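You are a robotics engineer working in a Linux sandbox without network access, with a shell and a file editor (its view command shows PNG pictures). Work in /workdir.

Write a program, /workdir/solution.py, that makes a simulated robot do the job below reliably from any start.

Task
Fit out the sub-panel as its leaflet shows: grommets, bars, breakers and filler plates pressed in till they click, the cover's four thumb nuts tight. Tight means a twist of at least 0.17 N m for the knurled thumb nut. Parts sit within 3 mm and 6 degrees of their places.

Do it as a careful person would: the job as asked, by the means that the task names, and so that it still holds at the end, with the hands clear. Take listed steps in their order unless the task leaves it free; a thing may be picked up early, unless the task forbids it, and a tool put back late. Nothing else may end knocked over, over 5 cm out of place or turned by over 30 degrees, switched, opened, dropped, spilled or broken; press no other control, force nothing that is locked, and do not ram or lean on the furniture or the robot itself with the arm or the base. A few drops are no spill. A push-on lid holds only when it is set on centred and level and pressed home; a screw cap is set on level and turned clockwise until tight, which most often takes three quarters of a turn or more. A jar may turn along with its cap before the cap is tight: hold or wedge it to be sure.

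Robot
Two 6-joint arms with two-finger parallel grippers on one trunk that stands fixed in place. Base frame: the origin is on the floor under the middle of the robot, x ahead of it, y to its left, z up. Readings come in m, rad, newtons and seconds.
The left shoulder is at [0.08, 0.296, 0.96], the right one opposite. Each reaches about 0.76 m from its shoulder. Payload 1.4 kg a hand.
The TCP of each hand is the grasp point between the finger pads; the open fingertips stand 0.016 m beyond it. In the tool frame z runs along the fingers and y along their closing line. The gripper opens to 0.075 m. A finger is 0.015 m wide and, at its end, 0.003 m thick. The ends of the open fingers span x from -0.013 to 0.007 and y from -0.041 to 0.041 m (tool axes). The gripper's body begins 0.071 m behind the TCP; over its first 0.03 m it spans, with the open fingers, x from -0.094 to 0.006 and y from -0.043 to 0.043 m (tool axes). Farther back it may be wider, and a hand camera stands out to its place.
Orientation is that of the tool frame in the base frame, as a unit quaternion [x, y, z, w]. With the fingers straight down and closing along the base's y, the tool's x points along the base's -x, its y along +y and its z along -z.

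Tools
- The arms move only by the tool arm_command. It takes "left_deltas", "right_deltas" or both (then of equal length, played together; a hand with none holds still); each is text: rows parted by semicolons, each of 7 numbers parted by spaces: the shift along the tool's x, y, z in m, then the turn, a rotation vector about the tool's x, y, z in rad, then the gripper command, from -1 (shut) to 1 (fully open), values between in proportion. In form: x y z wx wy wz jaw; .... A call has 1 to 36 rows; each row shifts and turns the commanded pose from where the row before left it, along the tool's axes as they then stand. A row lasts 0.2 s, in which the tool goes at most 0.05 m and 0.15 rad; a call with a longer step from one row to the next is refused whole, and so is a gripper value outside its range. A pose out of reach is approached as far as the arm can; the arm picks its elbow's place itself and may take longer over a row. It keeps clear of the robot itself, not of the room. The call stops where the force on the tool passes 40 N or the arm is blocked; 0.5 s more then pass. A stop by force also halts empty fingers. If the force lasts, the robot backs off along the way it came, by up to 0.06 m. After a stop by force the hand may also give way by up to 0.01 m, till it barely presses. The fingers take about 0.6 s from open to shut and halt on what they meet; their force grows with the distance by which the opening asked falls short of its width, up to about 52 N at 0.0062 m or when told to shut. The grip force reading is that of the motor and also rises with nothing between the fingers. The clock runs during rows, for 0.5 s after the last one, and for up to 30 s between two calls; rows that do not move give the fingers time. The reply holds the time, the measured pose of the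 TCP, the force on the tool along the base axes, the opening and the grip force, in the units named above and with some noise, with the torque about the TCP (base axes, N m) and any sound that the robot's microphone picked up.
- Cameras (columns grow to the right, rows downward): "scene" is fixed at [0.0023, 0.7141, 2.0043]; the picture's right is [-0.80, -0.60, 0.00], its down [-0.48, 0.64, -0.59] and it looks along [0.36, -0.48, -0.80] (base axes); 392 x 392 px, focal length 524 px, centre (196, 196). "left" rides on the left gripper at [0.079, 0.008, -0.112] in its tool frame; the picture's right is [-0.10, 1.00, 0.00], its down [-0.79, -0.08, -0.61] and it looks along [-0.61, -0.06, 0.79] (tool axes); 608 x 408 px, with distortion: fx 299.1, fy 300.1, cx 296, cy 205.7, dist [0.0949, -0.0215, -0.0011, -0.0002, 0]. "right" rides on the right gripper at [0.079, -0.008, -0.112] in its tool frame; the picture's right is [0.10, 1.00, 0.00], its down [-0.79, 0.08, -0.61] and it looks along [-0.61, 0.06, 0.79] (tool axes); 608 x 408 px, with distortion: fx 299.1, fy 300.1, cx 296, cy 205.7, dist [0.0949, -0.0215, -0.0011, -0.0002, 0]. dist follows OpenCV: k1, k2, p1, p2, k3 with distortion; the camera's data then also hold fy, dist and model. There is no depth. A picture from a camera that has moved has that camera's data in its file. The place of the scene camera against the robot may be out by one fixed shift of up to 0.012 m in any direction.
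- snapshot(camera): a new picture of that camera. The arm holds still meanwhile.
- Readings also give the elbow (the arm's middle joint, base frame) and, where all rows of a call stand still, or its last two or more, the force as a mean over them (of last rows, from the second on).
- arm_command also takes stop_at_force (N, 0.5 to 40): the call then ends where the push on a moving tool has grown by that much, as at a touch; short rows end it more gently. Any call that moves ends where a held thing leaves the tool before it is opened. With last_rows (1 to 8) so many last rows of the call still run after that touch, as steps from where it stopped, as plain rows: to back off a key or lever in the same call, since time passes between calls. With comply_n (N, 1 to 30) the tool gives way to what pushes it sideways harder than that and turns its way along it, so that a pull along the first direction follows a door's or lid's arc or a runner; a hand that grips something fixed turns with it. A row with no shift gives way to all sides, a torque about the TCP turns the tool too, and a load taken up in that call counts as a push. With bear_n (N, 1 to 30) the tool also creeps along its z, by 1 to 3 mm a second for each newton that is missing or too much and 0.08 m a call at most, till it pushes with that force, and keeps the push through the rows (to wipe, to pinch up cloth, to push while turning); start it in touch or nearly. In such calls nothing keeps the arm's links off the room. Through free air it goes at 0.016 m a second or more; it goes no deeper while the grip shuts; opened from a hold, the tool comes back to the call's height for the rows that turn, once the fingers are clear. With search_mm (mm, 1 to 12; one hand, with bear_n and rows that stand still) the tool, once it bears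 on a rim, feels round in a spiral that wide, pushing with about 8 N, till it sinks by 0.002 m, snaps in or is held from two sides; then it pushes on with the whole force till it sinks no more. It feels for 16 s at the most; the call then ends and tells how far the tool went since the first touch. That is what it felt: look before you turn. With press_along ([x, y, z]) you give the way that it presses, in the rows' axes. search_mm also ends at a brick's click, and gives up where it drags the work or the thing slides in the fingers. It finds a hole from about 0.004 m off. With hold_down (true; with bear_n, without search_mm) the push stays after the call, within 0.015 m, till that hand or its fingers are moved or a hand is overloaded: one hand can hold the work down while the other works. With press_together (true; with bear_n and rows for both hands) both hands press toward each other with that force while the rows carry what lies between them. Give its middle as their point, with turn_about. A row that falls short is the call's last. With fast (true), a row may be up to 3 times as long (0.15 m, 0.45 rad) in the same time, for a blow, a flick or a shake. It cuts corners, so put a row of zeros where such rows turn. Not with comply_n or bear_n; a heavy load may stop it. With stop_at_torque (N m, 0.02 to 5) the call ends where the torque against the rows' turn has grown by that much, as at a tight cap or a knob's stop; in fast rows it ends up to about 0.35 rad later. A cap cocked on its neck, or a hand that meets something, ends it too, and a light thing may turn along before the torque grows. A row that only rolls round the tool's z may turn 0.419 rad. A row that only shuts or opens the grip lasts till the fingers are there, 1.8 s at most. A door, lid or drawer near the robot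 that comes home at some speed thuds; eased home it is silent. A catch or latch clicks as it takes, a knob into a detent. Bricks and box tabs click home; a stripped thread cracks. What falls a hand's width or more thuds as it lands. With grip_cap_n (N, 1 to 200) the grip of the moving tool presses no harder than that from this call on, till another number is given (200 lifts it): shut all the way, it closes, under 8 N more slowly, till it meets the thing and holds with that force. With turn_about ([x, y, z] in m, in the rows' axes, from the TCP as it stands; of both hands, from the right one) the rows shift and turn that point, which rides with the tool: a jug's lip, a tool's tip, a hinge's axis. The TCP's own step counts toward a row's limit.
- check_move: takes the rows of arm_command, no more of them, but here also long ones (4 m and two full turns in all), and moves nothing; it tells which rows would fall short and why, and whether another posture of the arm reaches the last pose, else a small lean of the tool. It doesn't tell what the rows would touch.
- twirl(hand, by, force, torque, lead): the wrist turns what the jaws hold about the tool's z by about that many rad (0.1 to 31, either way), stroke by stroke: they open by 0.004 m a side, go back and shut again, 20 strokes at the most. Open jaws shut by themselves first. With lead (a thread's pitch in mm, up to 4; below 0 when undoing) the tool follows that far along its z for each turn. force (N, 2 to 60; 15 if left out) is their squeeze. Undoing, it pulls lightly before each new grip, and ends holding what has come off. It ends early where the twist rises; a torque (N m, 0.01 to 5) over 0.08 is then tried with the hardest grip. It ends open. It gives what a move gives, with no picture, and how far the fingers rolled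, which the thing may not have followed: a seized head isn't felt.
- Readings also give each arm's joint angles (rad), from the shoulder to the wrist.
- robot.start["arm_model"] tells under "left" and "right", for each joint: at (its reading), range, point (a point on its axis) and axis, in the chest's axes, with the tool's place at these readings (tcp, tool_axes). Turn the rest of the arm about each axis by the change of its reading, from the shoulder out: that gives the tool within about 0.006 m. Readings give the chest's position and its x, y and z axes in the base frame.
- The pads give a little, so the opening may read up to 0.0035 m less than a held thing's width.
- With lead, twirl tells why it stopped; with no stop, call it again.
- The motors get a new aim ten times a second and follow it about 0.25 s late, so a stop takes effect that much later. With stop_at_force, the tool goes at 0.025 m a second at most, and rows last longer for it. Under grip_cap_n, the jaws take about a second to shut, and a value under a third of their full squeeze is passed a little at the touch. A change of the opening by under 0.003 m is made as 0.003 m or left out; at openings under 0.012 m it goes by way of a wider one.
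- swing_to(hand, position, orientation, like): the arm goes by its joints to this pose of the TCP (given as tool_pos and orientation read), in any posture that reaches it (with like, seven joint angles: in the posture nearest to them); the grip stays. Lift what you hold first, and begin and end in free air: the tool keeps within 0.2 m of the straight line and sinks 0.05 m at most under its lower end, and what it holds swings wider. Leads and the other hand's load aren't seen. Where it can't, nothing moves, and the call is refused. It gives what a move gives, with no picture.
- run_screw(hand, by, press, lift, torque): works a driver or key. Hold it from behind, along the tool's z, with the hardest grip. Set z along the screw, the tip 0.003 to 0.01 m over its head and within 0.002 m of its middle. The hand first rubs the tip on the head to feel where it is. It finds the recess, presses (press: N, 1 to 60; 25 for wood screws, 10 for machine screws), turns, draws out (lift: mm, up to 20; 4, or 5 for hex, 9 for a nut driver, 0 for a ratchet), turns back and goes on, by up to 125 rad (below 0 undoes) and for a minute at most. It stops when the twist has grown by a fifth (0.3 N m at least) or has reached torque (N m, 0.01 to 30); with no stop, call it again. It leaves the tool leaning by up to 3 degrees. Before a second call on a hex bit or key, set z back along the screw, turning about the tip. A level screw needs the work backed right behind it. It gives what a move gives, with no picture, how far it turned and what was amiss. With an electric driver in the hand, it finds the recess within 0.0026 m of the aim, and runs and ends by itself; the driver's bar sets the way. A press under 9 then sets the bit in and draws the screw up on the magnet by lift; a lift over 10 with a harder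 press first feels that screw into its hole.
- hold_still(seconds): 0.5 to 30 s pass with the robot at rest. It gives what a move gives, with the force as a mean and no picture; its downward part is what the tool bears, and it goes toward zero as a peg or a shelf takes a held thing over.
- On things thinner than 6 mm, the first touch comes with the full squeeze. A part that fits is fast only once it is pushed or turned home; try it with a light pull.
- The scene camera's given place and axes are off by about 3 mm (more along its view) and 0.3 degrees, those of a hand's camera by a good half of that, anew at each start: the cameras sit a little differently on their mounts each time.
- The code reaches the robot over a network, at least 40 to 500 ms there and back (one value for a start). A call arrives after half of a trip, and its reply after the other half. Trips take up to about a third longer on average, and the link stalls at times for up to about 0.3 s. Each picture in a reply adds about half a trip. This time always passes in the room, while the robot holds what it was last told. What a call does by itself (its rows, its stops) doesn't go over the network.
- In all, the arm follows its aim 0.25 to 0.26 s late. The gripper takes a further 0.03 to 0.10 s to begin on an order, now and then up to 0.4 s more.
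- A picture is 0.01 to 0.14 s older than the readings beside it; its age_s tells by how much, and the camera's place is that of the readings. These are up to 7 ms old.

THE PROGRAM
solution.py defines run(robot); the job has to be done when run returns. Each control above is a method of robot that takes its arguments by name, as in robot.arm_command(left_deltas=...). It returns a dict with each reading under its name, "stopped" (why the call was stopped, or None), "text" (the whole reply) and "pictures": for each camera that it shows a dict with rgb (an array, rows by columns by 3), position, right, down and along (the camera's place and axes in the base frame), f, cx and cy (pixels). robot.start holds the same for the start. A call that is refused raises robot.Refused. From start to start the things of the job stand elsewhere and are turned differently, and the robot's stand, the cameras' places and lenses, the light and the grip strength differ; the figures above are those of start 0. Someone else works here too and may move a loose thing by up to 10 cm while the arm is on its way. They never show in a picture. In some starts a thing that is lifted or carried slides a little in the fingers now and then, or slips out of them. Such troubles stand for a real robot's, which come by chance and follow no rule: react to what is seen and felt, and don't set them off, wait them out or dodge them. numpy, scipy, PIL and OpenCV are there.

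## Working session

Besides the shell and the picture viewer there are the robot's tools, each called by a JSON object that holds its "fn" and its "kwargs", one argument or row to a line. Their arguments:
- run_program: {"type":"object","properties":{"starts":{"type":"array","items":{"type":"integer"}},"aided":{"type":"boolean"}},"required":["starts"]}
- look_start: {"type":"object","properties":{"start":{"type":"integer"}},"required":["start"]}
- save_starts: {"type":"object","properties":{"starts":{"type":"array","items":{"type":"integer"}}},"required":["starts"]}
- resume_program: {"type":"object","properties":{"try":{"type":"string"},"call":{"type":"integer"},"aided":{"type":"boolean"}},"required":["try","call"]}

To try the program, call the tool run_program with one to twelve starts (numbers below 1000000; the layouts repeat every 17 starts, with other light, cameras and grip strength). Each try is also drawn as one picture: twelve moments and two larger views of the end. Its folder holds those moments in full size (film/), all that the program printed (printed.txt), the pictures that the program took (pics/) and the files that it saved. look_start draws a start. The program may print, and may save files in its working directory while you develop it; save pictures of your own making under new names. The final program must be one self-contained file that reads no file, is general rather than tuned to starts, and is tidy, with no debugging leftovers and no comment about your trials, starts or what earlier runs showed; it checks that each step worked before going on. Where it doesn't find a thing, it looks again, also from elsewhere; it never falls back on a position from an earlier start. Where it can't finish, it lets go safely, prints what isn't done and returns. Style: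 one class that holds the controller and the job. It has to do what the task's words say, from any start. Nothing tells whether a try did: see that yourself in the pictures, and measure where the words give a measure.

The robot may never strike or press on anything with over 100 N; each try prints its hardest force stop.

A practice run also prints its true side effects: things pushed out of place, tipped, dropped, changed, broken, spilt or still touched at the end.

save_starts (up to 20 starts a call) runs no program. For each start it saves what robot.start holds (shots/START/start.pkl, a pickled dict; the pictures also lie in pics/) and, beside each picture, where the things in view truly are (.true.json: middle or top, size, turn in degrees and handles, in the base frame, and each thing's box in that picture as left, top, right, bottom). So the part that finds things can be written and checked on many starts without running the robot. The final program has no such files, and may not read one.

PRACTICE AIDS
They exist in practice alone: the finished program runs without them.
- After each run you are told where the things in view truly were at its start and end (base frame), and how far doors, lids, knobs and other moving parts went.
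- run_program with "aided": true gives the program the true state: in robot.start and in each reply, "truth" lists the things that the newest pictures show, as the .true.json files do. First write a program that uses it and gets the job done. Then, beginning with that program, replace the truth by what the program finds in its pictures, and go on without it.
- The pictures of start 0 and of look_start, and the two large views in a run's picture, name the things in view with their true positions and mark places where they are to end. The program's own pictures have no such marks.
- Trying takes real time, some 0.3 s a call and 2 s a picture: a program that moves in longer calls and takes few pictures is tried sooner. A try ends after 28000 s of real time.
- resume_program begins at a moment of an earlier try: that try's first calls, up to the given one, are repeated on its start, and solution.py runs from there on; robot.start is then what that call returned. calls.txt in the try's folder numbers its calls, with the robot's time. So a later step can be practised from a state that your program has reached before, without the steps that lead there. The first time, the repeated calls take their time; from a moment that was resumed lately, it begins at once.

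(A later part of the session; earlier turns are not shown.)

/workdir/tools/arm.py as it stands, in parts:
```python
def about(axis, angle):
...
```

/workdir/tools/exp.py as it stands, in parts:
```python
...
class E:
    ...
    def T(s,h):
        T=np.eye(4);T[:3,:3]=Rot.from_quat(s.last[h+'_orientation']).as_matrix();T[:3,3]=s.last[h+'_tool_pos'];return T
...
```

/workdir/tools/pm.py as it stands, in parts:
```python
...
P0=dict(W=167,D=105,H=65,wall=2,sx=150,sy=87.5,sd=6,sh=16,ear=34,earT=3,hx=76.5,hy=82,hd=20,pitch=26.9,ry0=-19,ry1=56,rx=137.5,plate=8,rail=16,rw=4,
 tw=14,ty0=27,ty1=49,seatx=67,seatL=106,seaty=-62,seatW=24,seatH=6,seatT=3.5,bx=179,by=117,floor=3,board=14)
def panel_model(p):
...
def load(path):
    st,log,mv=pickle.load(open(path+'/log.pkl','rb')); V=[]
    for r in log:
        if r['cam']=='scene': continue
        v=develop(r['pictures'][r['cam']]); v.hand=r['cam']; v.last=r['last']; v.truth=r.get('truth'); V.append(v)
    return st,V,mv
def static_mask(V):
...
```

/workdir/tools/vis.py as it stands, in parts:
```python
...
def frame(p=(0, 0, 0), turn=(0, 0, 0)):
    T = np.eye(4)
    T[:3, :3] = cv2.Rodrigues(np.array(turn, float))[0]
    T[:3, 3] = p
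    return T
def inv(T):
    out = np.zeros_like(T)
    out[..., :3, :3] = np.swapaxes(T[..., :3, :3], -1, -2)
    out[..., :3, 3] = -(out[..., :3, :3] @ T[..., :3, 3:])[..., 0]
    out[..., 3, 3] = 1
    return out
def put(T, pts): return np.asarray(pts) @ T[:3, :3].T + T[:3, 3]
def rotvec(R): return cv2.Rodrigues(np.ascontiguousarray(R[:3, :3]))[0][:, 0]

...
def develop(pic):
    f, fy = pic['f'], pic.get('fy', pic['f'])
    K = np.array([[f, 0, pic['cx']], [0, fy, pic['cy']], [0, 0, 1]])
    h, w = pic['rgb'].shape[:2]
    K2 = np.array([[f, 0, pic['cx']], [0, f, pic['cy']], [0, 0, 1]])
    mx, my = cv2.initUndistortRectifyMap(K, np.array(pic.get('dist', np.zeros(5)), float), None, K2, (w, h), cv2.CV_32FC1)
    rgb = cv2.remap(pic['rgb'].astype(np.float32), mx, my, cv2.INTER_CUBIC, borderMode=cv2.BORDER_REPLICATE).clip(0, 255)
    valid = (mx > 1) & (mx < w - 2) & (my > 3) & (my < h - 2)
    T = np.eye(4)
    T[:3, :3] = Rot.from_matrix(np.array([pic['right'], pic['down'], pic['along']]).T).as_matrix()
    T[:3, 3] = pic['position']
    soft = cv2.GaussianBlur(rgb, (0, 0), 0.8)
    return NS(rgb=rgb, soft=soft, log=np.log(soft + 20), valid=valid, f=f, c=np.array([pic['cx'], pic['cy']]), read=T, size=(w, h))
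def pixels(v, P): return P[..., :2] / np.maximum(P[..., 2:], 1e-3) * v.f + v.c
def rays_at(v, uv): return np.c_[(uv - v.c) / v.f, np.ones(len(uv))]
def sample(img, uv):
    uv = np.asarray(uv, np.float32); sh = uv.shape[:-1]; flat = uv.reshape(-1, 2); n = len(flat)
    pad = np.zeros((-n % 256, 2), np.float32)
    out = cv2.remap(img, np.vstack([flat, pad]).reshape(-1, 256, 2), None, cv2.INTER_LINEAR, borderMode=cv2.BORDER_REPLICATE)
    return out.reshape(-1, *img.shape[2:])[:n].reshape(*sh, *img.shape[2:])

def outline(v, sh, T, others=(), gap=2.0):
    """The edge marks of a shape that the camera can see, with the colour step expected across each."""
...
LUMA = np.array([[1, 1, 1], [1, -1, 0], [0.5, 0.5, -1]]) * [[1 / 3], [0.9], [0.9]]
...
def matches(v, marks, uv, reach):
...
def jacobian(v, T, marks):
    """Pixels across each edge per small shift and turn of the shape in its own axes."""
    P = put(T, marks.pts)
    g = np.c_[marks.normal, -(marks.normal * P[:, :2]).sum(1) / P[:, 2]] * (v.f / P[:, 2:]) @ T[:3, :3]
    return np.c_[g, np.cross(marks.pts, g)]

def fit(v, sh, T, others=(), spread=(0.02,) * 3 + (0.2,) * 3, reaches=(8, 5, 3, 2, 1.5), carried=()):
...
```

View /workdir/v/a.png

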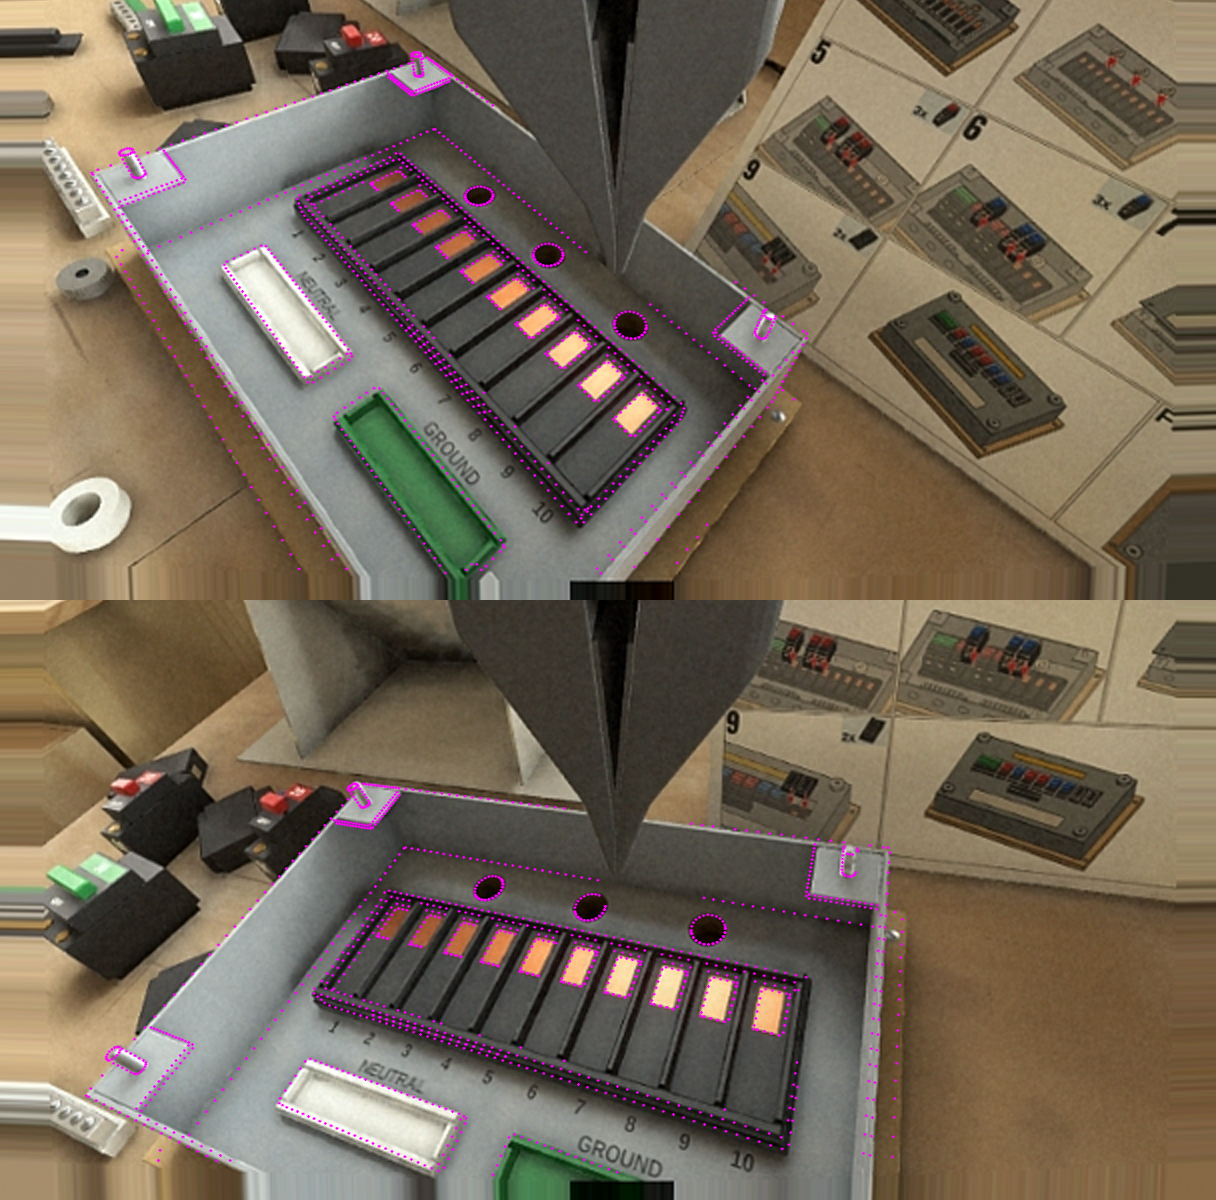

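```bash
cd /workdir; python3 - <<'EOF'
s=open('tools/vis.py').read()
s=s.replace("""    K2 = np.array([[f, 0, pic['cx']], [0, f, pic['cy']], [0, 0, 1]])""","""    f *= 1.06
    K2 = np.array([[f, 0, pic['cx']], [0, f, pic['cy']], [0, 0, 1]])""")
open('tools/vis.py','w').write(s)
EOF
cat >> tools/pm.py <<'EOF'
from scipy.spatial import cKDTree
def lock(v,sh,T,span=40):
    m=outline(v,sh,T); L=v.log@LUMA.T.astype(np.float32)
    gx=[cv2.Sobel(L,5,1,0)/4,cv2.Sobel(L,5,0,1)/4]
    st=m.step@LUMA.T; k=np.linalg.norm(st,axis=1)>0.6; st=st[k]/np.linalg.norm(st[k],axis=1)[:,None]; n=m.normal[k]
    sc=[]
    for a in(-0.08,-0.04,0,0.04,0.08):
      Ta=frame(turn=[0,0,a])@T; uv=pixels(v,put(Ta,m.pts[k])); uv+=m.uv[k].mean(0)-uv.mean(0)
      sft=np.stack(np.meshgrid(np.arange(-span,span+1,2),np.arange(-span,span+1,2)),-1).reshape(-1,2)
      U=uv[None,::2]+sft[:,None]
      r=((sample(gx[0],U)*n[::2,:1]+sample(gx[1],U)*n[::2,1:])*st[::2]).sum(2); s=np.sqrt(r.clip(0)).mean(1); i=s.argmax()
      a0=rays_at(v,pixels(v,put(Ta,m.pts[k])).mean(0)[None])[0];a1=rays_at(v,(uv.mean(0)+sft[i])[None])[0]
      sc.append((s[i],frame(turn=np.cross(a0,a1)/np.linalg.norm(a0)/np.linalg.norm(a1))@Ta))
    return max(sc,key=lambda a:a[0])[1]
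def tune(fn,P,items,fixed=(),reaches=(3,2,1.5),sig=3.0):
    """items: list of NS(v,T,others,spread). One Gauss-Newton step on the model's dimensions."""
    sh=fn(P); keys=[k for k in P if k not in fixed]
    key=lambda s: np.c_[s.marks[:,:3]*1000,(s.marks[:,6:9]+s.marks[:,9:])*300,s.owner*1000.]
    dP=[]
    for k in keys:
        s2=fn({**P,k:P[k]+0.05}); j=cKDTree(key(s2)).query(key(sh))[1]; d=s2.marks[j,:3]-sh.marks[:,:3]; t=sh.marks[:,3:6]; d-=t*(d*t).sum(1)[:,None]; d[np.linalg.norm(d,axis=1)>2e-4]=0; dP.append(d/0.05)
    dP=np.array(dP); H=np.eye(len(keys))/sig**2; b=np.zeros(len(keys)); sc=[]
    for it in items:
        spread=getattr(it,'spread',(0.02,)*3+(0.2,)*3)
        r=fit(it.v,sh,it.T,getattr(it,'others',()),spread=spread,reaches=reaches)
        if r is None: continue
        it.T=r.T; it.r=r; sc.append(r.score)
        J=jacobian(it.v,r.T,r.marks); K=np.einsum('kni,ni->nk',dP[:,r.marks.idx],J[:,:3])
        off,w0=matches(it.v,r.marks,pixels(it.v,put(r.T,r.marks.pts)),reaches[0]); w=w0/(1+(off/(reaches[0]/2))**2)**2/4
        A=J.T@(J*w[:,None])+np.diag(1/np.array(spread)**2); B=J.T@(K*w[:,None])
        H+=K.T@(K*w[:,None])-B.T@np.linalg.solve(A,B); b+=K.T@(w*off)-B.T@np.linalg.solve(A,J.T@(w*off))
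    d=np.linalg.solve(H,b)*1.3
    return {**P,**{k:round(float(P[k]+x),2) for k,x in zip(keys,d)}},np.mean(sc),dict(zip(keys,np.sqrt(np.diag(np.linalg.inv(H))).round(2)))
EOF
cat > /tmp/a.py <<'EOF'
import sys; sys.path.insert(0,'tools')
from pm import *
np.set_printoptions(precision=1,suppress=True,linewidth=200)
P=dict(P0); sh=panel_model(P); items=[]
for s,T0 in((15,frame([0.412,0.023,0.758],[0,0,-np.pi/2])),(6,frame([0.41,-0.03,0.758],[0,0,-np.pi/2]))):
    st,V,mv=load(f'runs/007_start{s}'); static_mask(V); V=[v for v in V if len(outline(v,sh,inv(v.read)@T0).idx)>400]
    if s==6:
        R=[fit(v,sh,lock(v,sh,inv(v.read)@T0@about(2,a),50),reaches=(8,8,5,5,3,2,1.5)) for v in V[1:4] for a in(-.15,0,.15)]; k=int(np.argmax([r.score for r in R])); T0=V[1+k//3].read@R[k].T; T0=frame([*T0[:2,3],0.758],[0,0,np.arctan2(T0[1,0],T0[0,0])]); print(T0[:3,3]*1000,np.degrees(rotvec(T0)))
    for v in V:
        r=fit(v,sh,lock(v,sh,inv(v.read)@T0),reaches=(8,8,5,5,3,2,1.5)); items.append(NS(v=v,T=r.T,r=r,s=s))
print(np.array([i.r.score for i in items])*100)
good=[i for i in items if i.r.score>0.33]
for it in range(6):
    P,sc,sd=tune(panel_model,P,good[it%2::2],fixed=('sx',),reaches=(3,2) if it<3 else (2,1.5)); print(sc)
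print(P)
sh=panel_model(P)
for i in items: i.r=fit(i.v,sh,i.T,reaches=(5,3,2,1.5))
print(np.array([i.r.score for i in items])*100)
pickle.dump((P,[dict(s=i.s,hand=i.v.hand,read=i.v.read,T=i.r.T,info=i.r.info,score=i.r.score,last=i.v.last) for i in items]),open('data/cal1.pkl','wb'))
EOF
time python3 /tmp/a.py
```

```text
[416.1 -41.9 758. ] [  0.   0. -93.]
[47.9 47.3 39.7 43.7 44.4 38.5 44.  46.8 49.1 49.2 47.4 45.7 45.9 54.  47.2 56.6 52.5 51.7 45.1 50.3 50.4 50.1 47.1 50.5 45.2 41.5 40.5 41.2 44.1 42.  52.3 49.5 46.1 54.  49.8 51.5 41.2 38.9 41.2
 45.  50.1 44.8 48.8 43.2 35.  47.3 45.1 42.2 44.7 47.5 48.1 55.3 46.8 52.4 45.5 50.4 41.3 41.1 42.  44.6 39.8 41.9 42.3 37.5 41.4 36.4 52.7 50.2 46.2 51.4 24.4 44.3 40.4 48.5 44.9 47.3 50.5 54.9
 52.9 49.7 48.8 57.3 50.8 44.1 34.8 35.6 45.1 27.9 47.1 45.9 43.3 48.5 44.7 38.2 34.2 40.6 40.9 47.1 46.7 43.9 44.3 45.9 46.3 49.1 46.1 47.5 53.2 50.5 41.9 52.9 46.6 41.8 45.4 47.6 39.4 47.6 47.5
 46.8 47.3 46.7 47.4 45.3 48.8 47.8 46.3 53.5 52.9 48.7 39.5 48.6 45.6 56.5 45.1 50.  53.9 36.1 59.9 47.5 46.7 50.9 47.1 52.2 38.9 46.4 43.1 41.4]
0.45665438264583397
0.5318341476210854
0.5653182745507609
0.5958765446035162
0.6078092142350219
0.6138037752380511
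{'W': 168.77, 'D': 107.63, 'H': 63.58, 'wall': 2.9, 'sx': 150, 'sy': 89.41, 'sd': 5.02, 'sh': 18.53, 'ear': 34.0, 'earT': 1.01, 'hx': 76.77, 'hy': 83.0, 'hd': 20.94, 'pitch': 26.84, 'ry0': -21.55, 'ry1': 53.67, 'rx': 138.76, 'plate': 10.86, 'rail': 18.09, 'rw': 4.32, 'tw': 13.29, 'ty0': 24.98, 'ty1': 48.69, 'seatx': 66.69, 'seatL': 101.8, 'seaty': -65.14, 'seatW': 25.85, 'seatH': 7.83, 'seatT': 3.5, 'bx': 183.23, 'by': 120.89, 'floor': 2.48, 'board': 9.06}
[66.2 65.8 59.1 62.4 64.3 49.  60.  67.4 72.1 73.6 66.9 66.5 61.4 69.2 63.  70.7 65.9 66.6 66.1 62.6 69.8 61.3 68.7 73.  69.8 45.4 64.1 63.3 64.6 63.9 63.8 64.8 64.  62.4 62.4 69.  58.  51.2 60.5
 60.8 64.5 62.9 62.4 59.2 42.9 59.2 60.4 58.4 58.6 60.4 62.2 66.2 61.9 67.6 58.1 68.  53.7 54.9 56.3 62.6 54.1 53.7 52.6 48.8 57.8 50.1 62.4 68.  60.  63.7 27.5 51.  58.6 65.7 61.8 67.1 65.8 65.9
 64.7 63.3 62.1 67.9 63.4 65.5 47.4 39.7 57.3 28.2 60.6 60.9 64.7 68.1 68.5 62.8 30.1 60.2 59.  65.9 64.8 62.2 65.5 59.3 59.7 58.7 67.3 61.4 70.6 66.9 66.  66.2 62.5 58.1 64.1 67.  53.4 61.3 62.3
 59.2 61.3 62.9 65.2 64.4 66.5 67.3 64.6 66.9 67.7 62.4 59.5 66.2 64.9 73.5 71.3 73.3 68.3 43.9 74.  66.6 63.3 69.7 61.5 67.  54.9 56.9 59.6 61.4]
real	1m11.342s
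user	1m58.196s
sys	0m2.771s
```

```bash
cd /workdir && ls tools data runs && wc -l tools/*.py
```

```text
data:
cal1.pkl
s0
s1
s10
s11
s12
s13
s14
s15
s16
s2
s3
s4
s5
s6
s7
s8
s9

runs:
002_start1
003_start0
004_start0
005_start0
005_start1
005_start2
005_start3
005_start4
005_start5
005_start6
005_start7
005_start8
006_start10
006_start11
006_start12
006_start13
006_start14
006_start15
006_start16
006_start9
007_start15
007_start6

tools:
arm.py
base.py
base2.py
crop.py
exp.py
kin.py
mont.py
pm.py
vis.py
   51 tools/arm.py
   51 tools/base.py
   35 tools/base2.py
   12 tools/crop.py
   41 tools/exp.py
   31 tools/kin.py
   13 tools/mont.py
   65 tools/pm.py
  182 tools/vis.py
  481 total
```

```bash
cd /workdir && cat tools/vis.py
```

```text
import numpy as np, cv2
from types import SimpleNamespace as NS
from scipy.spatial import ConvexHull
from scipy.spatial.transform import Rotation as Rot

PAINTS = dict(wood=(165, 130, 92), board=(140, 100, 50), steel=(128, 128, 130), black=(42, 40, 38), hole=(40, 28, 16),
              copper=(215, 120, 65), white=(205, 198, 185), metal=(175, 172, 166), green=(40, 120, 50), red=(190, 45, 40),
              blue=(45, 85, 175), brass=(200, 155, 50), yellow=(215, 160, 25), hand=(55, 53, 50))
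PAINT = {name: i for i, name in enumerate(PAINTS)}
TINT = np.log(np.array(list(PAINTS.values()), float) + 20)

def frame(p=(0, 0, 0), turn=(0, 0, 0)):
    T = np.eye(4)
    T[:3, :3] = cv2.Rodrigues(np.array(turn, float))[0]
    T[:3, 3] = p
    return T
def inv(T):
    out = np.zeros_like(T)
    out[..., :3, :3] = np.swapaxes(T[..., :3, :3], -1, -2)
    out[..., :3, 3] = -(out[..., :3, :3] @ T[..., :3, 3:])[..., 0]
    out[..., 3, 3] = 1
    return out
def put(T, pts): return np.asarray(pts) @ T[:3, :3].T + T[:3, 3]
def rotvec(R): return cv2.Rodrigues(np.ascontiguousarray(R[:3, :3]))[0][:, 0]

def solid(paint, pts, step=2.5, edges=True):
    pts = np.array(pts, float) / 1000
    hull = ConvexHull(pts)
    planes, face = np.unique(np.round(hull.equations, 6) + 0.0, axis=0, return_inverse=True)
    face = face.ravel()
    marks = []
    for i, near in enumerate(hull.neighbors if edges else []):
        for j in near:
            if i < j and face[i] != face[j]:
                a, b = pts[list(set(hull.simplices[i]) & set(hull.simplices[j]))]
                n = max(1, round(np.linalg.norm(b - a) * 1000 / step))
                for t in (np.arange(n) + 0.5) / n:
                    marks.append(np.r_[a + t * (b - a), (b - a) / np.linalg.norm(b - a), planes[face[i], :3], planes[face[j], :3]])
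    mid = (pts.min(0) + pts.max(0)) / 2
    return NS(paint=PAINT[paint], planes=planes, pts=pts, mid=mid, radius=np.linalg.norm(pts - mid, axis=1).max(),
              marks=np.array(marks).reshape(-1, 12))
def box(paint, x, y, z, **k):
    x, y = [(-v / 2, v / 2) if np.isscalar(v) else v for v in (x, y)]
    return solid(paint, [(a, b, c) for a in x for b in y for c in z], **k)
def rod(paint, at, d, z, axis=2, d2=None, n=16, **k):
    a = (np.arange(n) + 0.5) * 2 * np.pi / n
    g = 0.5 / np.cos(np.pi / n) ** 0.67
    pts = np.array([(at[0] + g * w * np.cos(t), at[1] + g * w * np.sin(t), h) for t in a for w, h in zip((d, d2 or d), z)])
    return solid(paint, pts[:, {2: [0, 1, 2], 1: [0, 2, 1], 0: [2, 0, 1]}[axis]], **k)
def shape(solids):
    return NS(solids=solids, marks=np.vstack([s.marks for s in solids]),
              owner=np.concatenate([np.full(len(s.marks), i) for i, s in enumerate(solids)]),
              mids=np.array([s.mid for s in solids]), radii=np.array([s.radius for s in solids]))

def cast(scene, rays):
    """Nearest hit of each camera ray on a list of (shape, pose in the camera frame)."""
    n = len(rays)
    hit = NS(depth=np.full(n, 9.0), thing=np.full(n, -1), solid=np.full(n, -1), paint=np.full(n, -1), normal=np.zeros((n, 3)))
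    length2 = (rays ** 2).sum(1)
    for k, (sh, T) in enumerate(scene):
        eye = -T[:3, 3] @ T[:3, :3]
        local = rays @ T[:3, :3]
        rel = sh.mids - eye
        near = (rel ** 2).sum(1)[:, None] - np.maximum(rel @ local.T, 0) ** 2 / length2 < sh.radii[:, None] ** 2
        for i in np.flatnonzero(near.any(1)):
            s = sh.solids[i]
            idx = np.flatnonzero(near[i])
            slope = s.planes[:, :3] @ local[idx].T + 1e-12
            t = -(s.planes[:, :3] @ eye + s.planes[:, 3])[:, None] / slope
            enter = np.where(slope < 0, t, -9)
            first = enter.max(0)
            ok = (first < np.where(slope > 0, t, 9).min(0)) & (first > 0) & (first < hit.depth[idx])
            if ok.any():
                idx = idx[ok]
                hit.depth[idx], hit.thing[idx], hit.solid[idx], hit.paint[idx] = first[ok], k, i, s.paint
                hit.normal[idx] = s.planes[enter[:, ok].argmax(0), :3] @ T[:3, :3].T
    return hit

def develop(pic):
    f, fy = pic['f'], pic.get('fy', pic['f'])
    K = np.array([[f, 0, pic['cx']], [0, fy, pic['cy']], [0, 0, 1]])
    h, w = pic['rgb'].shape[:2]
    f *= 1.06
    K2 = np.array([[f, 0, pic['cx']], [0, f, pic['cy']], [0, 0, 1]])
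    mx, my = cv2.initUndistortRectifyMap(K, np.array(pic.get('dist', np.zeros(5)), float), None, K2, (w, h), cv2.CV_32FC1)
    rgb = cv2.remap(pic['rgb'].astype(np.float32), mx, my, cv2.INTER_CUBIC, borderMode=cv2.BORDER_REPLICATE).clip(0, 255)
    valid = (mx > 1) & (mx < w - 2) & (my > 3) & (my < h - 2)
    T = np.eye(4)
    T[:3, :3] = Rot.from_matrix(np.array([pic['right'], pic['down'], pic['along']]).T).as_matrix()
    T[:3, 3] = pic['position']
    soft = cv2.GaussianBlur(rgb, (0, 0), 0.8)
    return NS(rgb=rgb, soft=soft, log=np.log(soft + 20), valid=valid, f=f, c=np.array([pic['cx'], pic['cy']]), read=T, size=(w, h))
def pixels(v, P): return P[..., :2] / np.maximum(P[..., 2:], 1e-3) * v.f + v.c
def rays_at(v, uv): return np.c_[(uv - v.c) / v.f, np.ones(len(uv))]
def sample(img, uv):
    uv = np.asarray(uv, np.float32); sh = uv.shape[:-1]; flat = uv.reshape(-1, 2); n = len(flat)
    pad = np.zeros((-n % 256, 2), np.float32)
    out = cv2.remap(img, np.vstack([flat, pad]).reshape(-1, 256, 2), None, cv2.INTER_LINEAR, borderMode=cv2.BORDER_REPLICATE)
    return out.reshape(-1, *img.shape[2:])[:n].reshape(*sh, *img.shape[2:])

def outline(v, sh, T, others=(), gap=2.0):
    """The edge marks of a shape that the camera can see, with the colour step expected across each."""
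    m = sh.marks
    P = put(T, m[:, :3])
    fa, fb = ((m[:, 6:9] @ T[:3, :3].T) * P).sum(1) < 0, ((m[:, 9:] @ T[:3, :3].T) * P).sum(1) < 0
    uv = pixels(v, P)
    ok = np.where((m[:, 6:9] * m[:, 9:]).sum(1) > 0.85, fa != fb, fa | fb) & (P[:, 2] > 0.02) & (uv > 3).all(1) & (uv < np.array(v.size) - 4).all(1)
    idx = np.flatnonzero(ok)
    idx = idx[v.valid[uv[idx, 1].astype(int), uv[idx, 0].astype(int)]]
    P, uv = P[idx], uv[idx]
    along = pixels(v, P + m[idx, 3:6] @ T[:3, :3].T * 1e-3) - uv
    span = np.linalg.norm(along, axis=1) + 1e-9
    normal = along[:, ::-1] * (-1, 1) / span[:, None]
    n = len(idx)
    h = cast([(sh, T), *others], rays_at(v, np.vstack([uv + normal * d for d in (-0.15, 0.15, -gap, gap)])))
    thing, sol, depth, paint, face = (a.reshape(4, n, *a.shape[1:]) for a in (h.thing, h.solid, h.depth, h.paint, h.normal))
    own = ((thing[:2] == 0) & (sol[:2] == sh.owner[idx]) & (np.abs(depth[:2] - P[:, 2]) < 0.002)).any(0)
    covered = (depth[:2] < P[:, 2] - 0.002).any(0) | ((thing[2:] != 0) & (depth[2:] < P[:, 2] - 0.002)).any(0)
    differ = (paint[2] != paint[3]) | ((face[2] * face[3]).sum(1) < 0.8) | (np.abs(depth[2] - depth[3]) > 0.012)
    clean = (paint[0] == paint[2]) & (paint[1] == paint[3])
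    keep = own & ~covered & differ & clean & (span > 0.25 * v.f * 1e-3 / P[:, 2])
    step = np.where((paint[2:] >= 0).all(0)[:, None], TINT[paint[3]] - TINT[paint[2]], 0)
    return NS(idx=idx[keep], pts=m[idx[keep], :3], normal=normal[keep], step=step[keep], uv=uv[keep], paint=paint[2:, keep].T)

LUMA = np.array([[1, 1, 1], [1, -1, 0], [0.5, 0.5, -1]]) * [[1 / 3], [0.9], [0.9]]
def responses(v, marks, uv, reach):
    t = np.arange(-reach - 0.5, reach + 0.6, 0.5)
    prof = sample(v.log, uv[:, None] + marks.normal[:, None] * t[:, None]) @ LUMA.T
    grad = prof[:, 2:] - prof[:, :-2]
    step = marks.step @ LUMA.T
    size = np.linalg.norm(step, axis=1, keepdims=True)
    signed = np.maximum((grad * (step / (size + 1e-9))[:, None]).sum(2), 0)
    return t[1:-1], np.where(size > 0.45, signed, np.abs(grad[..., 0]))

def matches(v, marks, uv, reach):
    t, r = responses(v, marks, uv, reach + 1)
    peak = (r[:, 1:-1] >= r[:, :-2]) & (r[:, 1:-1] > r[:, 2:])
    merit = peak * np.sqrt(r[:, 1:-1]) * np.exp(-0.5 * (t[1:-1] / (0.8 * reach)) ** 2)
    k = merit.argmax(1) + 1
    i = np.arange(len(k))
    a, b, c = r[i, k - 1], r[i, k], r[i, k + 1]
    off = t[k] + 0.25 * (a - c) / np.minimum(a - 2 * b + c, -1e-6)
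    return np.where(merit.max(1) > 0, off, 0), (merit.max(1) > 0) * b ** 2 / (b ** 2 + 0.04 ** 2)

def jacobian(v, T, marks):
    """Pixels across each edge per small shift and turn of the shape in its own axes."""
    P = put(T, marks.pts)
    g = np.c_[marks.normal, -(marks.normal * P[:, :2]).sum(1) / P[:, 2]] * (v.f / P[:, 2:]) @ T[:3, :3]
    return np.c_[g, np.cross(marks.pts, g)]

def fit(v, sh, T, others=(), spread=(0.02,) * 3 + (0.2,) * 3, reaches=(8, 5, 3, 2, 1.5), carried=()):
    T0, prior = T, np.diag(1 / np.array(spread) ** 2)
    for reach in reaches:
        marks = outline(v, sh, T, [*others, *[(s, T @ A) for s, A in carried]])
        if len(marks.idx) < 12: return None
        for _ in range(3):
            uv = pixels(v, put(T, marks.pts))
            off, w0 = matches(v, marks, uv, reach)
            J = jacobian(v, T, marks)
            D = inv(T0) @ T
            away, d = np.r_[D[:3, 3], rotvec(D)], np.zeros(6)
            for scale in (reach, reach / 2, reach / 3):
                w = w0 / (1 + ((off - J @ d) / scale) ** 2) ** 2
                H = J.T @ (J * w[:, None]) / 4
                d = np.linalg.solve(H + prior, J.T @ (w * off) / 4 - prior @ away)
            T = T @ frame(d[:3], d[3:])
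    res = off - J @ d
    good = w0 * np.exp(-0.5 * (res / 0.7) ** 2)
    return NS(T=T, info=H, score=good.mean(), count=len(off), marks=marks, res=res, w=w, w0=w0)

def render(v, scene, scale=1):
    w, h = v.size
    uv = (np.stack(np.meshgrid(np.arange(w * scale), np.arange(h * scale)), -1).reshape(-1, 2) + 0.5) / scale - 0.5
    hit = cast(scene, rays_at(v, uv))
    col = np.array(list(PAINTS.values()) + [(255, 0, 255)], float)[hit.paint] * (0.75 + 0.25 * hit.normal @ [0.3, 0.6, -0.7])[:, None]
    return col.reshape(h * scale, w * scale, 3).astype(np.uint8)
def draw(v, items, scale=2, crop=None, rot=True):
    im = cv2.resize(v.rgb.astype(np.uint8), None, fx=scale, fy=scale, interpolation=cv2.INTER_CUBIC)
    for uv, col in items:
        for p in uv: cv2.circle(im, tuple(int(x) for x in np.round(((p + 0.5) * scale - 0.5) * 8)), 6, col, -1, cv2.LINE_AA, 3)
    if crop is not None: im = im[crop[1] * scale:crop[3] * scale, crop[0] * scale:crop[2] * scale]
    return (cv2.rotate(im, cv2.ROTATE_180) if rot else im)[..., ::-1]
```

```bash
cd /workdir && cat tools/arm.py tools/exp.py tools/pm.py
```

```text
def about(axis, angle):
    angle = np.asarray(angle, float)
    T = np.zeros(angle.shape + (4, 4))
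    i, j = (axis + 1) % 3, (axis + 2) % 3
    T[..., axis, axis] = T[..., 3, 3] = 1
    T[..., i, i] = T[..., j, j] = np.cos(angle)
    T[..., j, i] = np.sin(angle)
    T[..., i, j] = -T[..., j, i]
    return T
AXES = (2, 1, 1, 1, 0, 2)
def arm_geometry(start, hand):
    m = start['arm_model'][hand]
    used = [0, 1, 3, 4, 5, 6]
    at, axis, point = (np.array(m[k])[used] for k in ('at', 'axis', 'point'))
    side = np.sign(axis[0, 2])
    sign, zero = np.array([side, 1, 1, 1, side, side]), np.array([0, 0, 0, 0, np.pi / 2, 0])
    q = (at - zero) * sign
    point = np.vstack([point, m['tcp']]) + [0, 0, 0.96]
    point[4] = point[5] + axis[5] * ((point[4] - point[5]) @ axis[5])
    point[5] = point[4]
    links, T = [], np.eye(4)
    for i in range(7):
        links.append(put(inv(T), point[i]))
        T = T @ frame(links[-1]) @ (about(AXES[i], q[i]) if i < 6 else np.eye(4))
    return NS(links=np.array(links), limits=np.sort((np.array(m['range'])[used] - zero[:, None]) * sign[:, None], 1), sign=sign, zero=zero)
def forward(arm, q, frames=False):
    T, out = np.eye(4), []
    for i in range(6):
        T = T @ frame(arm.links[i]) @ about(AXES[i], q[..., i])
        out.append(T)
    T = T @ frame(arm.links[6])
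    return (T, out) if frames else T
def inverse(arm, T):
    L = arm.links
    R = T[..., :3, :3]
    w = T[..., :3, 3] - R @ L[6] - L[0]
    q0 = np.arctan2(w[..., 1], w[..., 0])
    M = about(2, -q0)[..., :3, :3] @ R
    pitch = np.arctan2(M[..., 0, 2], M[..., 2, 2]) % (2 * np.pi)
    q4 = -np.arcsin(M[..., 1, 2].clip(-1, 1))
    q5 = np.arctan2(M[..., 1, 0], M[..., 1, 1])
    r = np.hypot(w[..., 0], w[..., 1]) - L[1, 0] - L[4, 2] * np.sin(pitch)
    h = w[..., 2] - L[1, 2] - L[4, 2] * np.cos(pitch)
    a, b, bend = L[2, 2], np.hypot(L[3, 0], L[3, 2]), np.arctan2(-L[3, 0], L[3, 2])
    c = (r * r + h * h - a * a - b * b) / (2 * a * b)
    e = np.arccos(c.clip(-1, 1))
    q1 = np.arctan2(r, h) - np.arctan2(b * np.sin(e), a + b * np.cos(e))
    q2 = e + bend
    return np.stack([q0, q1, q2, pitch - q1 - q2, q4, q5], -1)
def slack(arm, q):
    return np.minimum(np.minimum(q - arm.limits[:, 0], arm.limits[:, 1] - q).min(-1), q[..., 2] - 0.5)
import pickle
class E:
    def __init__(s, robot):
        s.r=robot; s.last=robot.start; s.log=[]; s.moves=[]; s.out=open('log.txt','w')
        s.arm={h:arm_geometry(robot.start,h) for h in('left','right')}
        s.c={h:forward(s.arm[h],s.q(h)) for h in('left','right')}
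        s.jaw={'left':1,'right':1}
    def p(s,*a): print(*a,file=s.out,flush=True)
    def q(s,h): return (np.array(s.last[h+'_joint angles'])[[0,1,3,4,5,6]]-s.arm[h].zero)*s.arm[h].sign
    def T(s,h):
        T=np.eye(4);T[:3,:3]=Rot.from_quat(s.last[h+'_orientation']).as_matrix();T[:3,3]=s.last[h+'_tool_pos'];return T
    def play(s,h,Ts,jaw=None,**k):
        if jaw is not None: s.jaw[h]=jaw
        for i in range(0,len(Ts),36):
            rows=[]
            for T in Ts[i:i+36]:
                D=inv(s.c[h])@T; rows.append([*D[:3,3],*rotvec(D),s.jaw[h]]); s.c[h]=T
            r=s.last=s.r.arm_command(**{h+'_deltas':';'.join(' '.join('%.6f'%v for v in r) for r in rows)},**k)
            s.moves.append((h,s.c[h],{k:v for k,v in r.items() if k not in('pictures',)}))
            if r['stopped']: s.p('stopped',r['stopped']); s.c[h]=s.T(h); break
        return r
    def joint(s,h,q,jaw=None,step=0.035,**k):
        A=s.arm[h];q0=inverse(A,s.c[h])
        for n in range(1,200):
            Ts=forward(A,q0+(q-q0)*np.linspace(0,1,n+1)[:,None]);D=inv(Ts[:-1])@Ts[1:]
            if np.linalg.norm(D[:,:3,3],axis=1).max()<step and max(np.linalg.norm(rotvec(d)) for d in D)<0.13: break
        return s.play(h,Ts[1:],jaw,**k)
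    def line(s,h,T,jaw=None,step=0.03,**k):
        T0=s.c[h];rv=rotvec(inv(T0)@T);n=int(max(1,np.ceil(np.linalg.norm(T[:3,3]-T0[:3,3])/step),np.ceil(np.linalg.norm(rv)/0.12)))
        Ts=[]
        for t in np.arange(1,n+1)/n:
            X=T0@frame(turn=rv*t);X[:3,3]=T0[:3,3]*(1-t)+T[:3,3]*t;Ts.append(X)
        return s.play(h,Ts,jaw,**k)
    def snap(s,c):
        r=dict(s.r.snapshot(camera=c)); r['cam']=c; r['last']={k:v for k,v in s.last.items() if k not in('pictures','truth')}; s.log.append(r); return r
    def save(s): pickle.dump((s.r.start,s.log,s.moves),open('log.pkl','wb'))
DOWN=np.diag([-1.,1,-1,1])
def tool(p,az,tilt,roll=0): return frame(p)@about(2,np.radians(az))@about(1,-np.radians(tilt))@DOWN@about(2,np.radians(roll))
def polar(h,az,r,z,tilt,roll=0):
    sg=1 if h=='left' else -1; a=np.radians(az)*sg
    return tool([0.06+r*np.cos(a),0.3*sg+r*np.sin(a),z],az*sg,tilt,roll)
from vis import *
import pickle, glob
exec(open('/workdir/tools/arm.py').read())
P0=dict(W=167,D=105,H=65,wall=2,sx=150,sy=87.5,sd=6,sh=16,ear=34,earT=3,hx=76.5,hy=82,hd=20,pitch=26.9,ry0=-19,ry1=56,rx=137.5,plate=8,rail=16,rw=4,
 tw=14,ty0=27,ty1=49,seatx=67,seatL=106,seaty=-62,seatW=24,seatH=6,seatT=3.5,bx=179,by=117,floor=3,board=14)
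def panel_model(p):
    g=NS(**p); S=[box('steel',2*g.W,2*g.D,(-g.floor,0),step=8),box('board',2*g.bx,2*g.by,(-g.floor-g.board,-g.floor),step=8)]
    for s in(-1,1):
        S+=[box('steel',sorted((s*g.W,s*(g.W-g.wall))),2*g.D,(0,g.H),step=6),box('steel',2*g.W,sorted((s*g.D,s*(g.D-g.wall))),(0,g.H),step=6)]
        for t in(-1,1):
            S+=[box('steel',sorted((s*g.W,s*(g.W-g.ear))),sorted((t*g.D,t*(g.D-g.ear))),(g.H-g.earT,g.H)),rod('metal',(s*g.sx,t*g.sy),g.sd,(g.H,g.H+g.sh))]
    S+=[rod('hole',(k*g.hx,g.hy),g.hd,(0,0.1),n=24) for k in(-1,0,1)]
    S+=[box('black',2*g.rx,(g.ry0,g.ry1),(0,g.plate),step=5),box('black',2*g.rx,(g.ry0,g.ry0+g.rw),(g.plate,g.rail),step=5),box('black',2*g.rx,(g.ry1-g.rw,g.ry1),(g.plate,g.rail),step=5)]
    for k in range(11): S.append(box('black',((k-5)*g.pitch-2.2,(k-5)*g.pitch+2.2),(g.ry0,g.ry1),(g.plate,g.rail-0.5),edges=k in(0,10),step=5))
    for k in range(10): S.append(box('copper',((k-4.5)*g.pitch-g.tw/2,(k-4.5)*g.pitch+g.tw/2),(g.ty0,g.ty1),(g.plate,g.plate+0.1),step=3.5))
    for s,c in((-1,'white'),(1,'green')):
        S.append(box(c,(s*g.seatx-g.seatL/2,s*g.seatx+g.seatL/2),(g.seaty-g.seatW/2,g.seaty+g.seatW/2),(0,g.seatH),step=4))
    return shape(S)
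def load(path):
    st,log,mv=pickle.load(open(path+'/log.pkl','rb')); V=[]
    for r in log:
        if r['cam']=='scene': continue
        v=develop(r['pictures'][r['cam']]); v.hand=r['cam']; v.last=r['last']; v.truth=r.get('truth'); V.append(v)
    return st,V,mv
def static_mask(V):
    for h in('left','right'):
        G=np.array([v.rgb.mean(2) for v in V if v.hand==h]); 
        m=(np.percentile(G,85,axis=0)<np.percentile(G[:,330:400,260:340],85)*1.35).astype(np.uint8); m[:150]=0
        m=cv2.morphologyEx(m,cv2.MORPH_CLOSE,np.ones((15,15))); n,l=cv2.connectedComponents(m); m=l==l[380,300]
        m=cv2.dilate(m.astype(np.uint8),np.ones((11,11)))>0
        for v in V:
            if v.hand==h: v.valid=v.valid&~m
from scipy.spatial import cKDTree
def lock(v,sh,T,span=40):
    m=outline(v,sh,T); L=v.log@LUMA.T.astype(np.float32)
    gx=[cv2.Sobel(L,5,1,0)/4,cv2.Sobel(L,5,0,1)/4]
    st=m.step@LUMA.T; k=np.linalg.norm(st,axis=1)>0.6; st=st[k]/np.linalg.norm(st[k],axis=1)[:,None]; n=m.normal[k]
    sc=[]
    for a in(-0.08,-0.04,0,0.04,0.08):
      Ta=frame(turn=[0,0,a])@T; uv=pixels(v,put(Ta,m.pts[k])); uv+=m.uv[k].mean(0)-uv.mean(0)
      sft=np.stack(np.meshgrid(np.arange(-span,span+1,2),np.arange(-span,span+1,2)),-1).reshape(-1,2)
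      U=uv[None,::2]+sft[:,None]
      r=((sample(gx[0],U)*n[::2,:1]+sample(gx[1],U)*n[::2,1:])*st[::2]).sum(2); s=np.sqrt(r.clip(0)).mean(1); i=s.argmax()
      a0=rays_at(v,pixels(v,put(Ta,m.pts[k])).mean(0)[None])[0];a1=rays_at(v,(uv.mean(0)+sft[i])[None])[0]
      sc.append((s[i],frame(turn=np.cross(a0,a1)/np.linalg.norm(a0)/np.linalg.norm(a1))@Ta))
    return max(sc,key=lambda a:a[0])[1]
def tune(fn,P,items,fixed=(),reaches=(3,2,1.5),sig=3.0):
    """items: list of NS(v,T,others,spread). One Gauss-Newton step on the model's dimensions."""
    sh=fn(P); keys=[k for k in P if k not in fixed]
    key=lambda s: np.c_[s.marks[:,:3]*1000,(s.marks[:,6:9]+s.marks[:,9:])*300,s.owner*1000.]
    dP=[]
    for k in keys:
        s2=fn({**P,k:P[k]+0.05}); j=cKDTree(key(s2)).query(key(sh))[1]; d=s2.marks[j,:3]-sh.marks[:,:3]; t=sh.marks[:,3:6]; d-=t*(d*t).sum(1)[:,None]; d[np.linalg.norm(d,axis=1)>2e-4]=0; dP.append(d/0.05)
    dP=np.array(dP); H=np.eye(len(keys))/sig**2; b=np.zeros(len(keys)); sc=[]
    for it in items:
        spread=getattr(it,'spread',(0.02,)*3+(0.2,)*3)
        r=fit(it.v,sh,it.T,getattr(it,'others',()),spread=spread,reaches=reaches)
        if r is None: continue
        it.T=r.T; it.r=r; sc.append(r.score)
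        J=jacobian(it.v,r.T,r.marks); K=np.einsum('kni,ni->nk',dP[:,r.marks.idx],J[:,:3])
        off,w0=matches(it.v,r.marks,pixels(it.v,put(r.T,r.marks.pts)),reaches[0]); w=w0/(1+(off/(reaches[0]/2))**2)**2/4
        A=J.T@(J*w[:,None])+np.diag(1/np.array(spread)**2); B=J.T@(K*w[:,None])
        H+=K.T@(K*w[:,None])-B.T@np.linalg.solve(A,B); b+=K.T@(w*off)-B.T@np.linalg.solve(A,J.T@(w*off))
    d=np.linalg.solve(H,b)*1.3
    return {**P,**{k:round(float(P[k]+x),2) for k,x in zip(keys,d)}},np.mean(sc),dict(zip(keys,np.sqrt(np.diag(np.linalg.inv(H))).round(2)))
```

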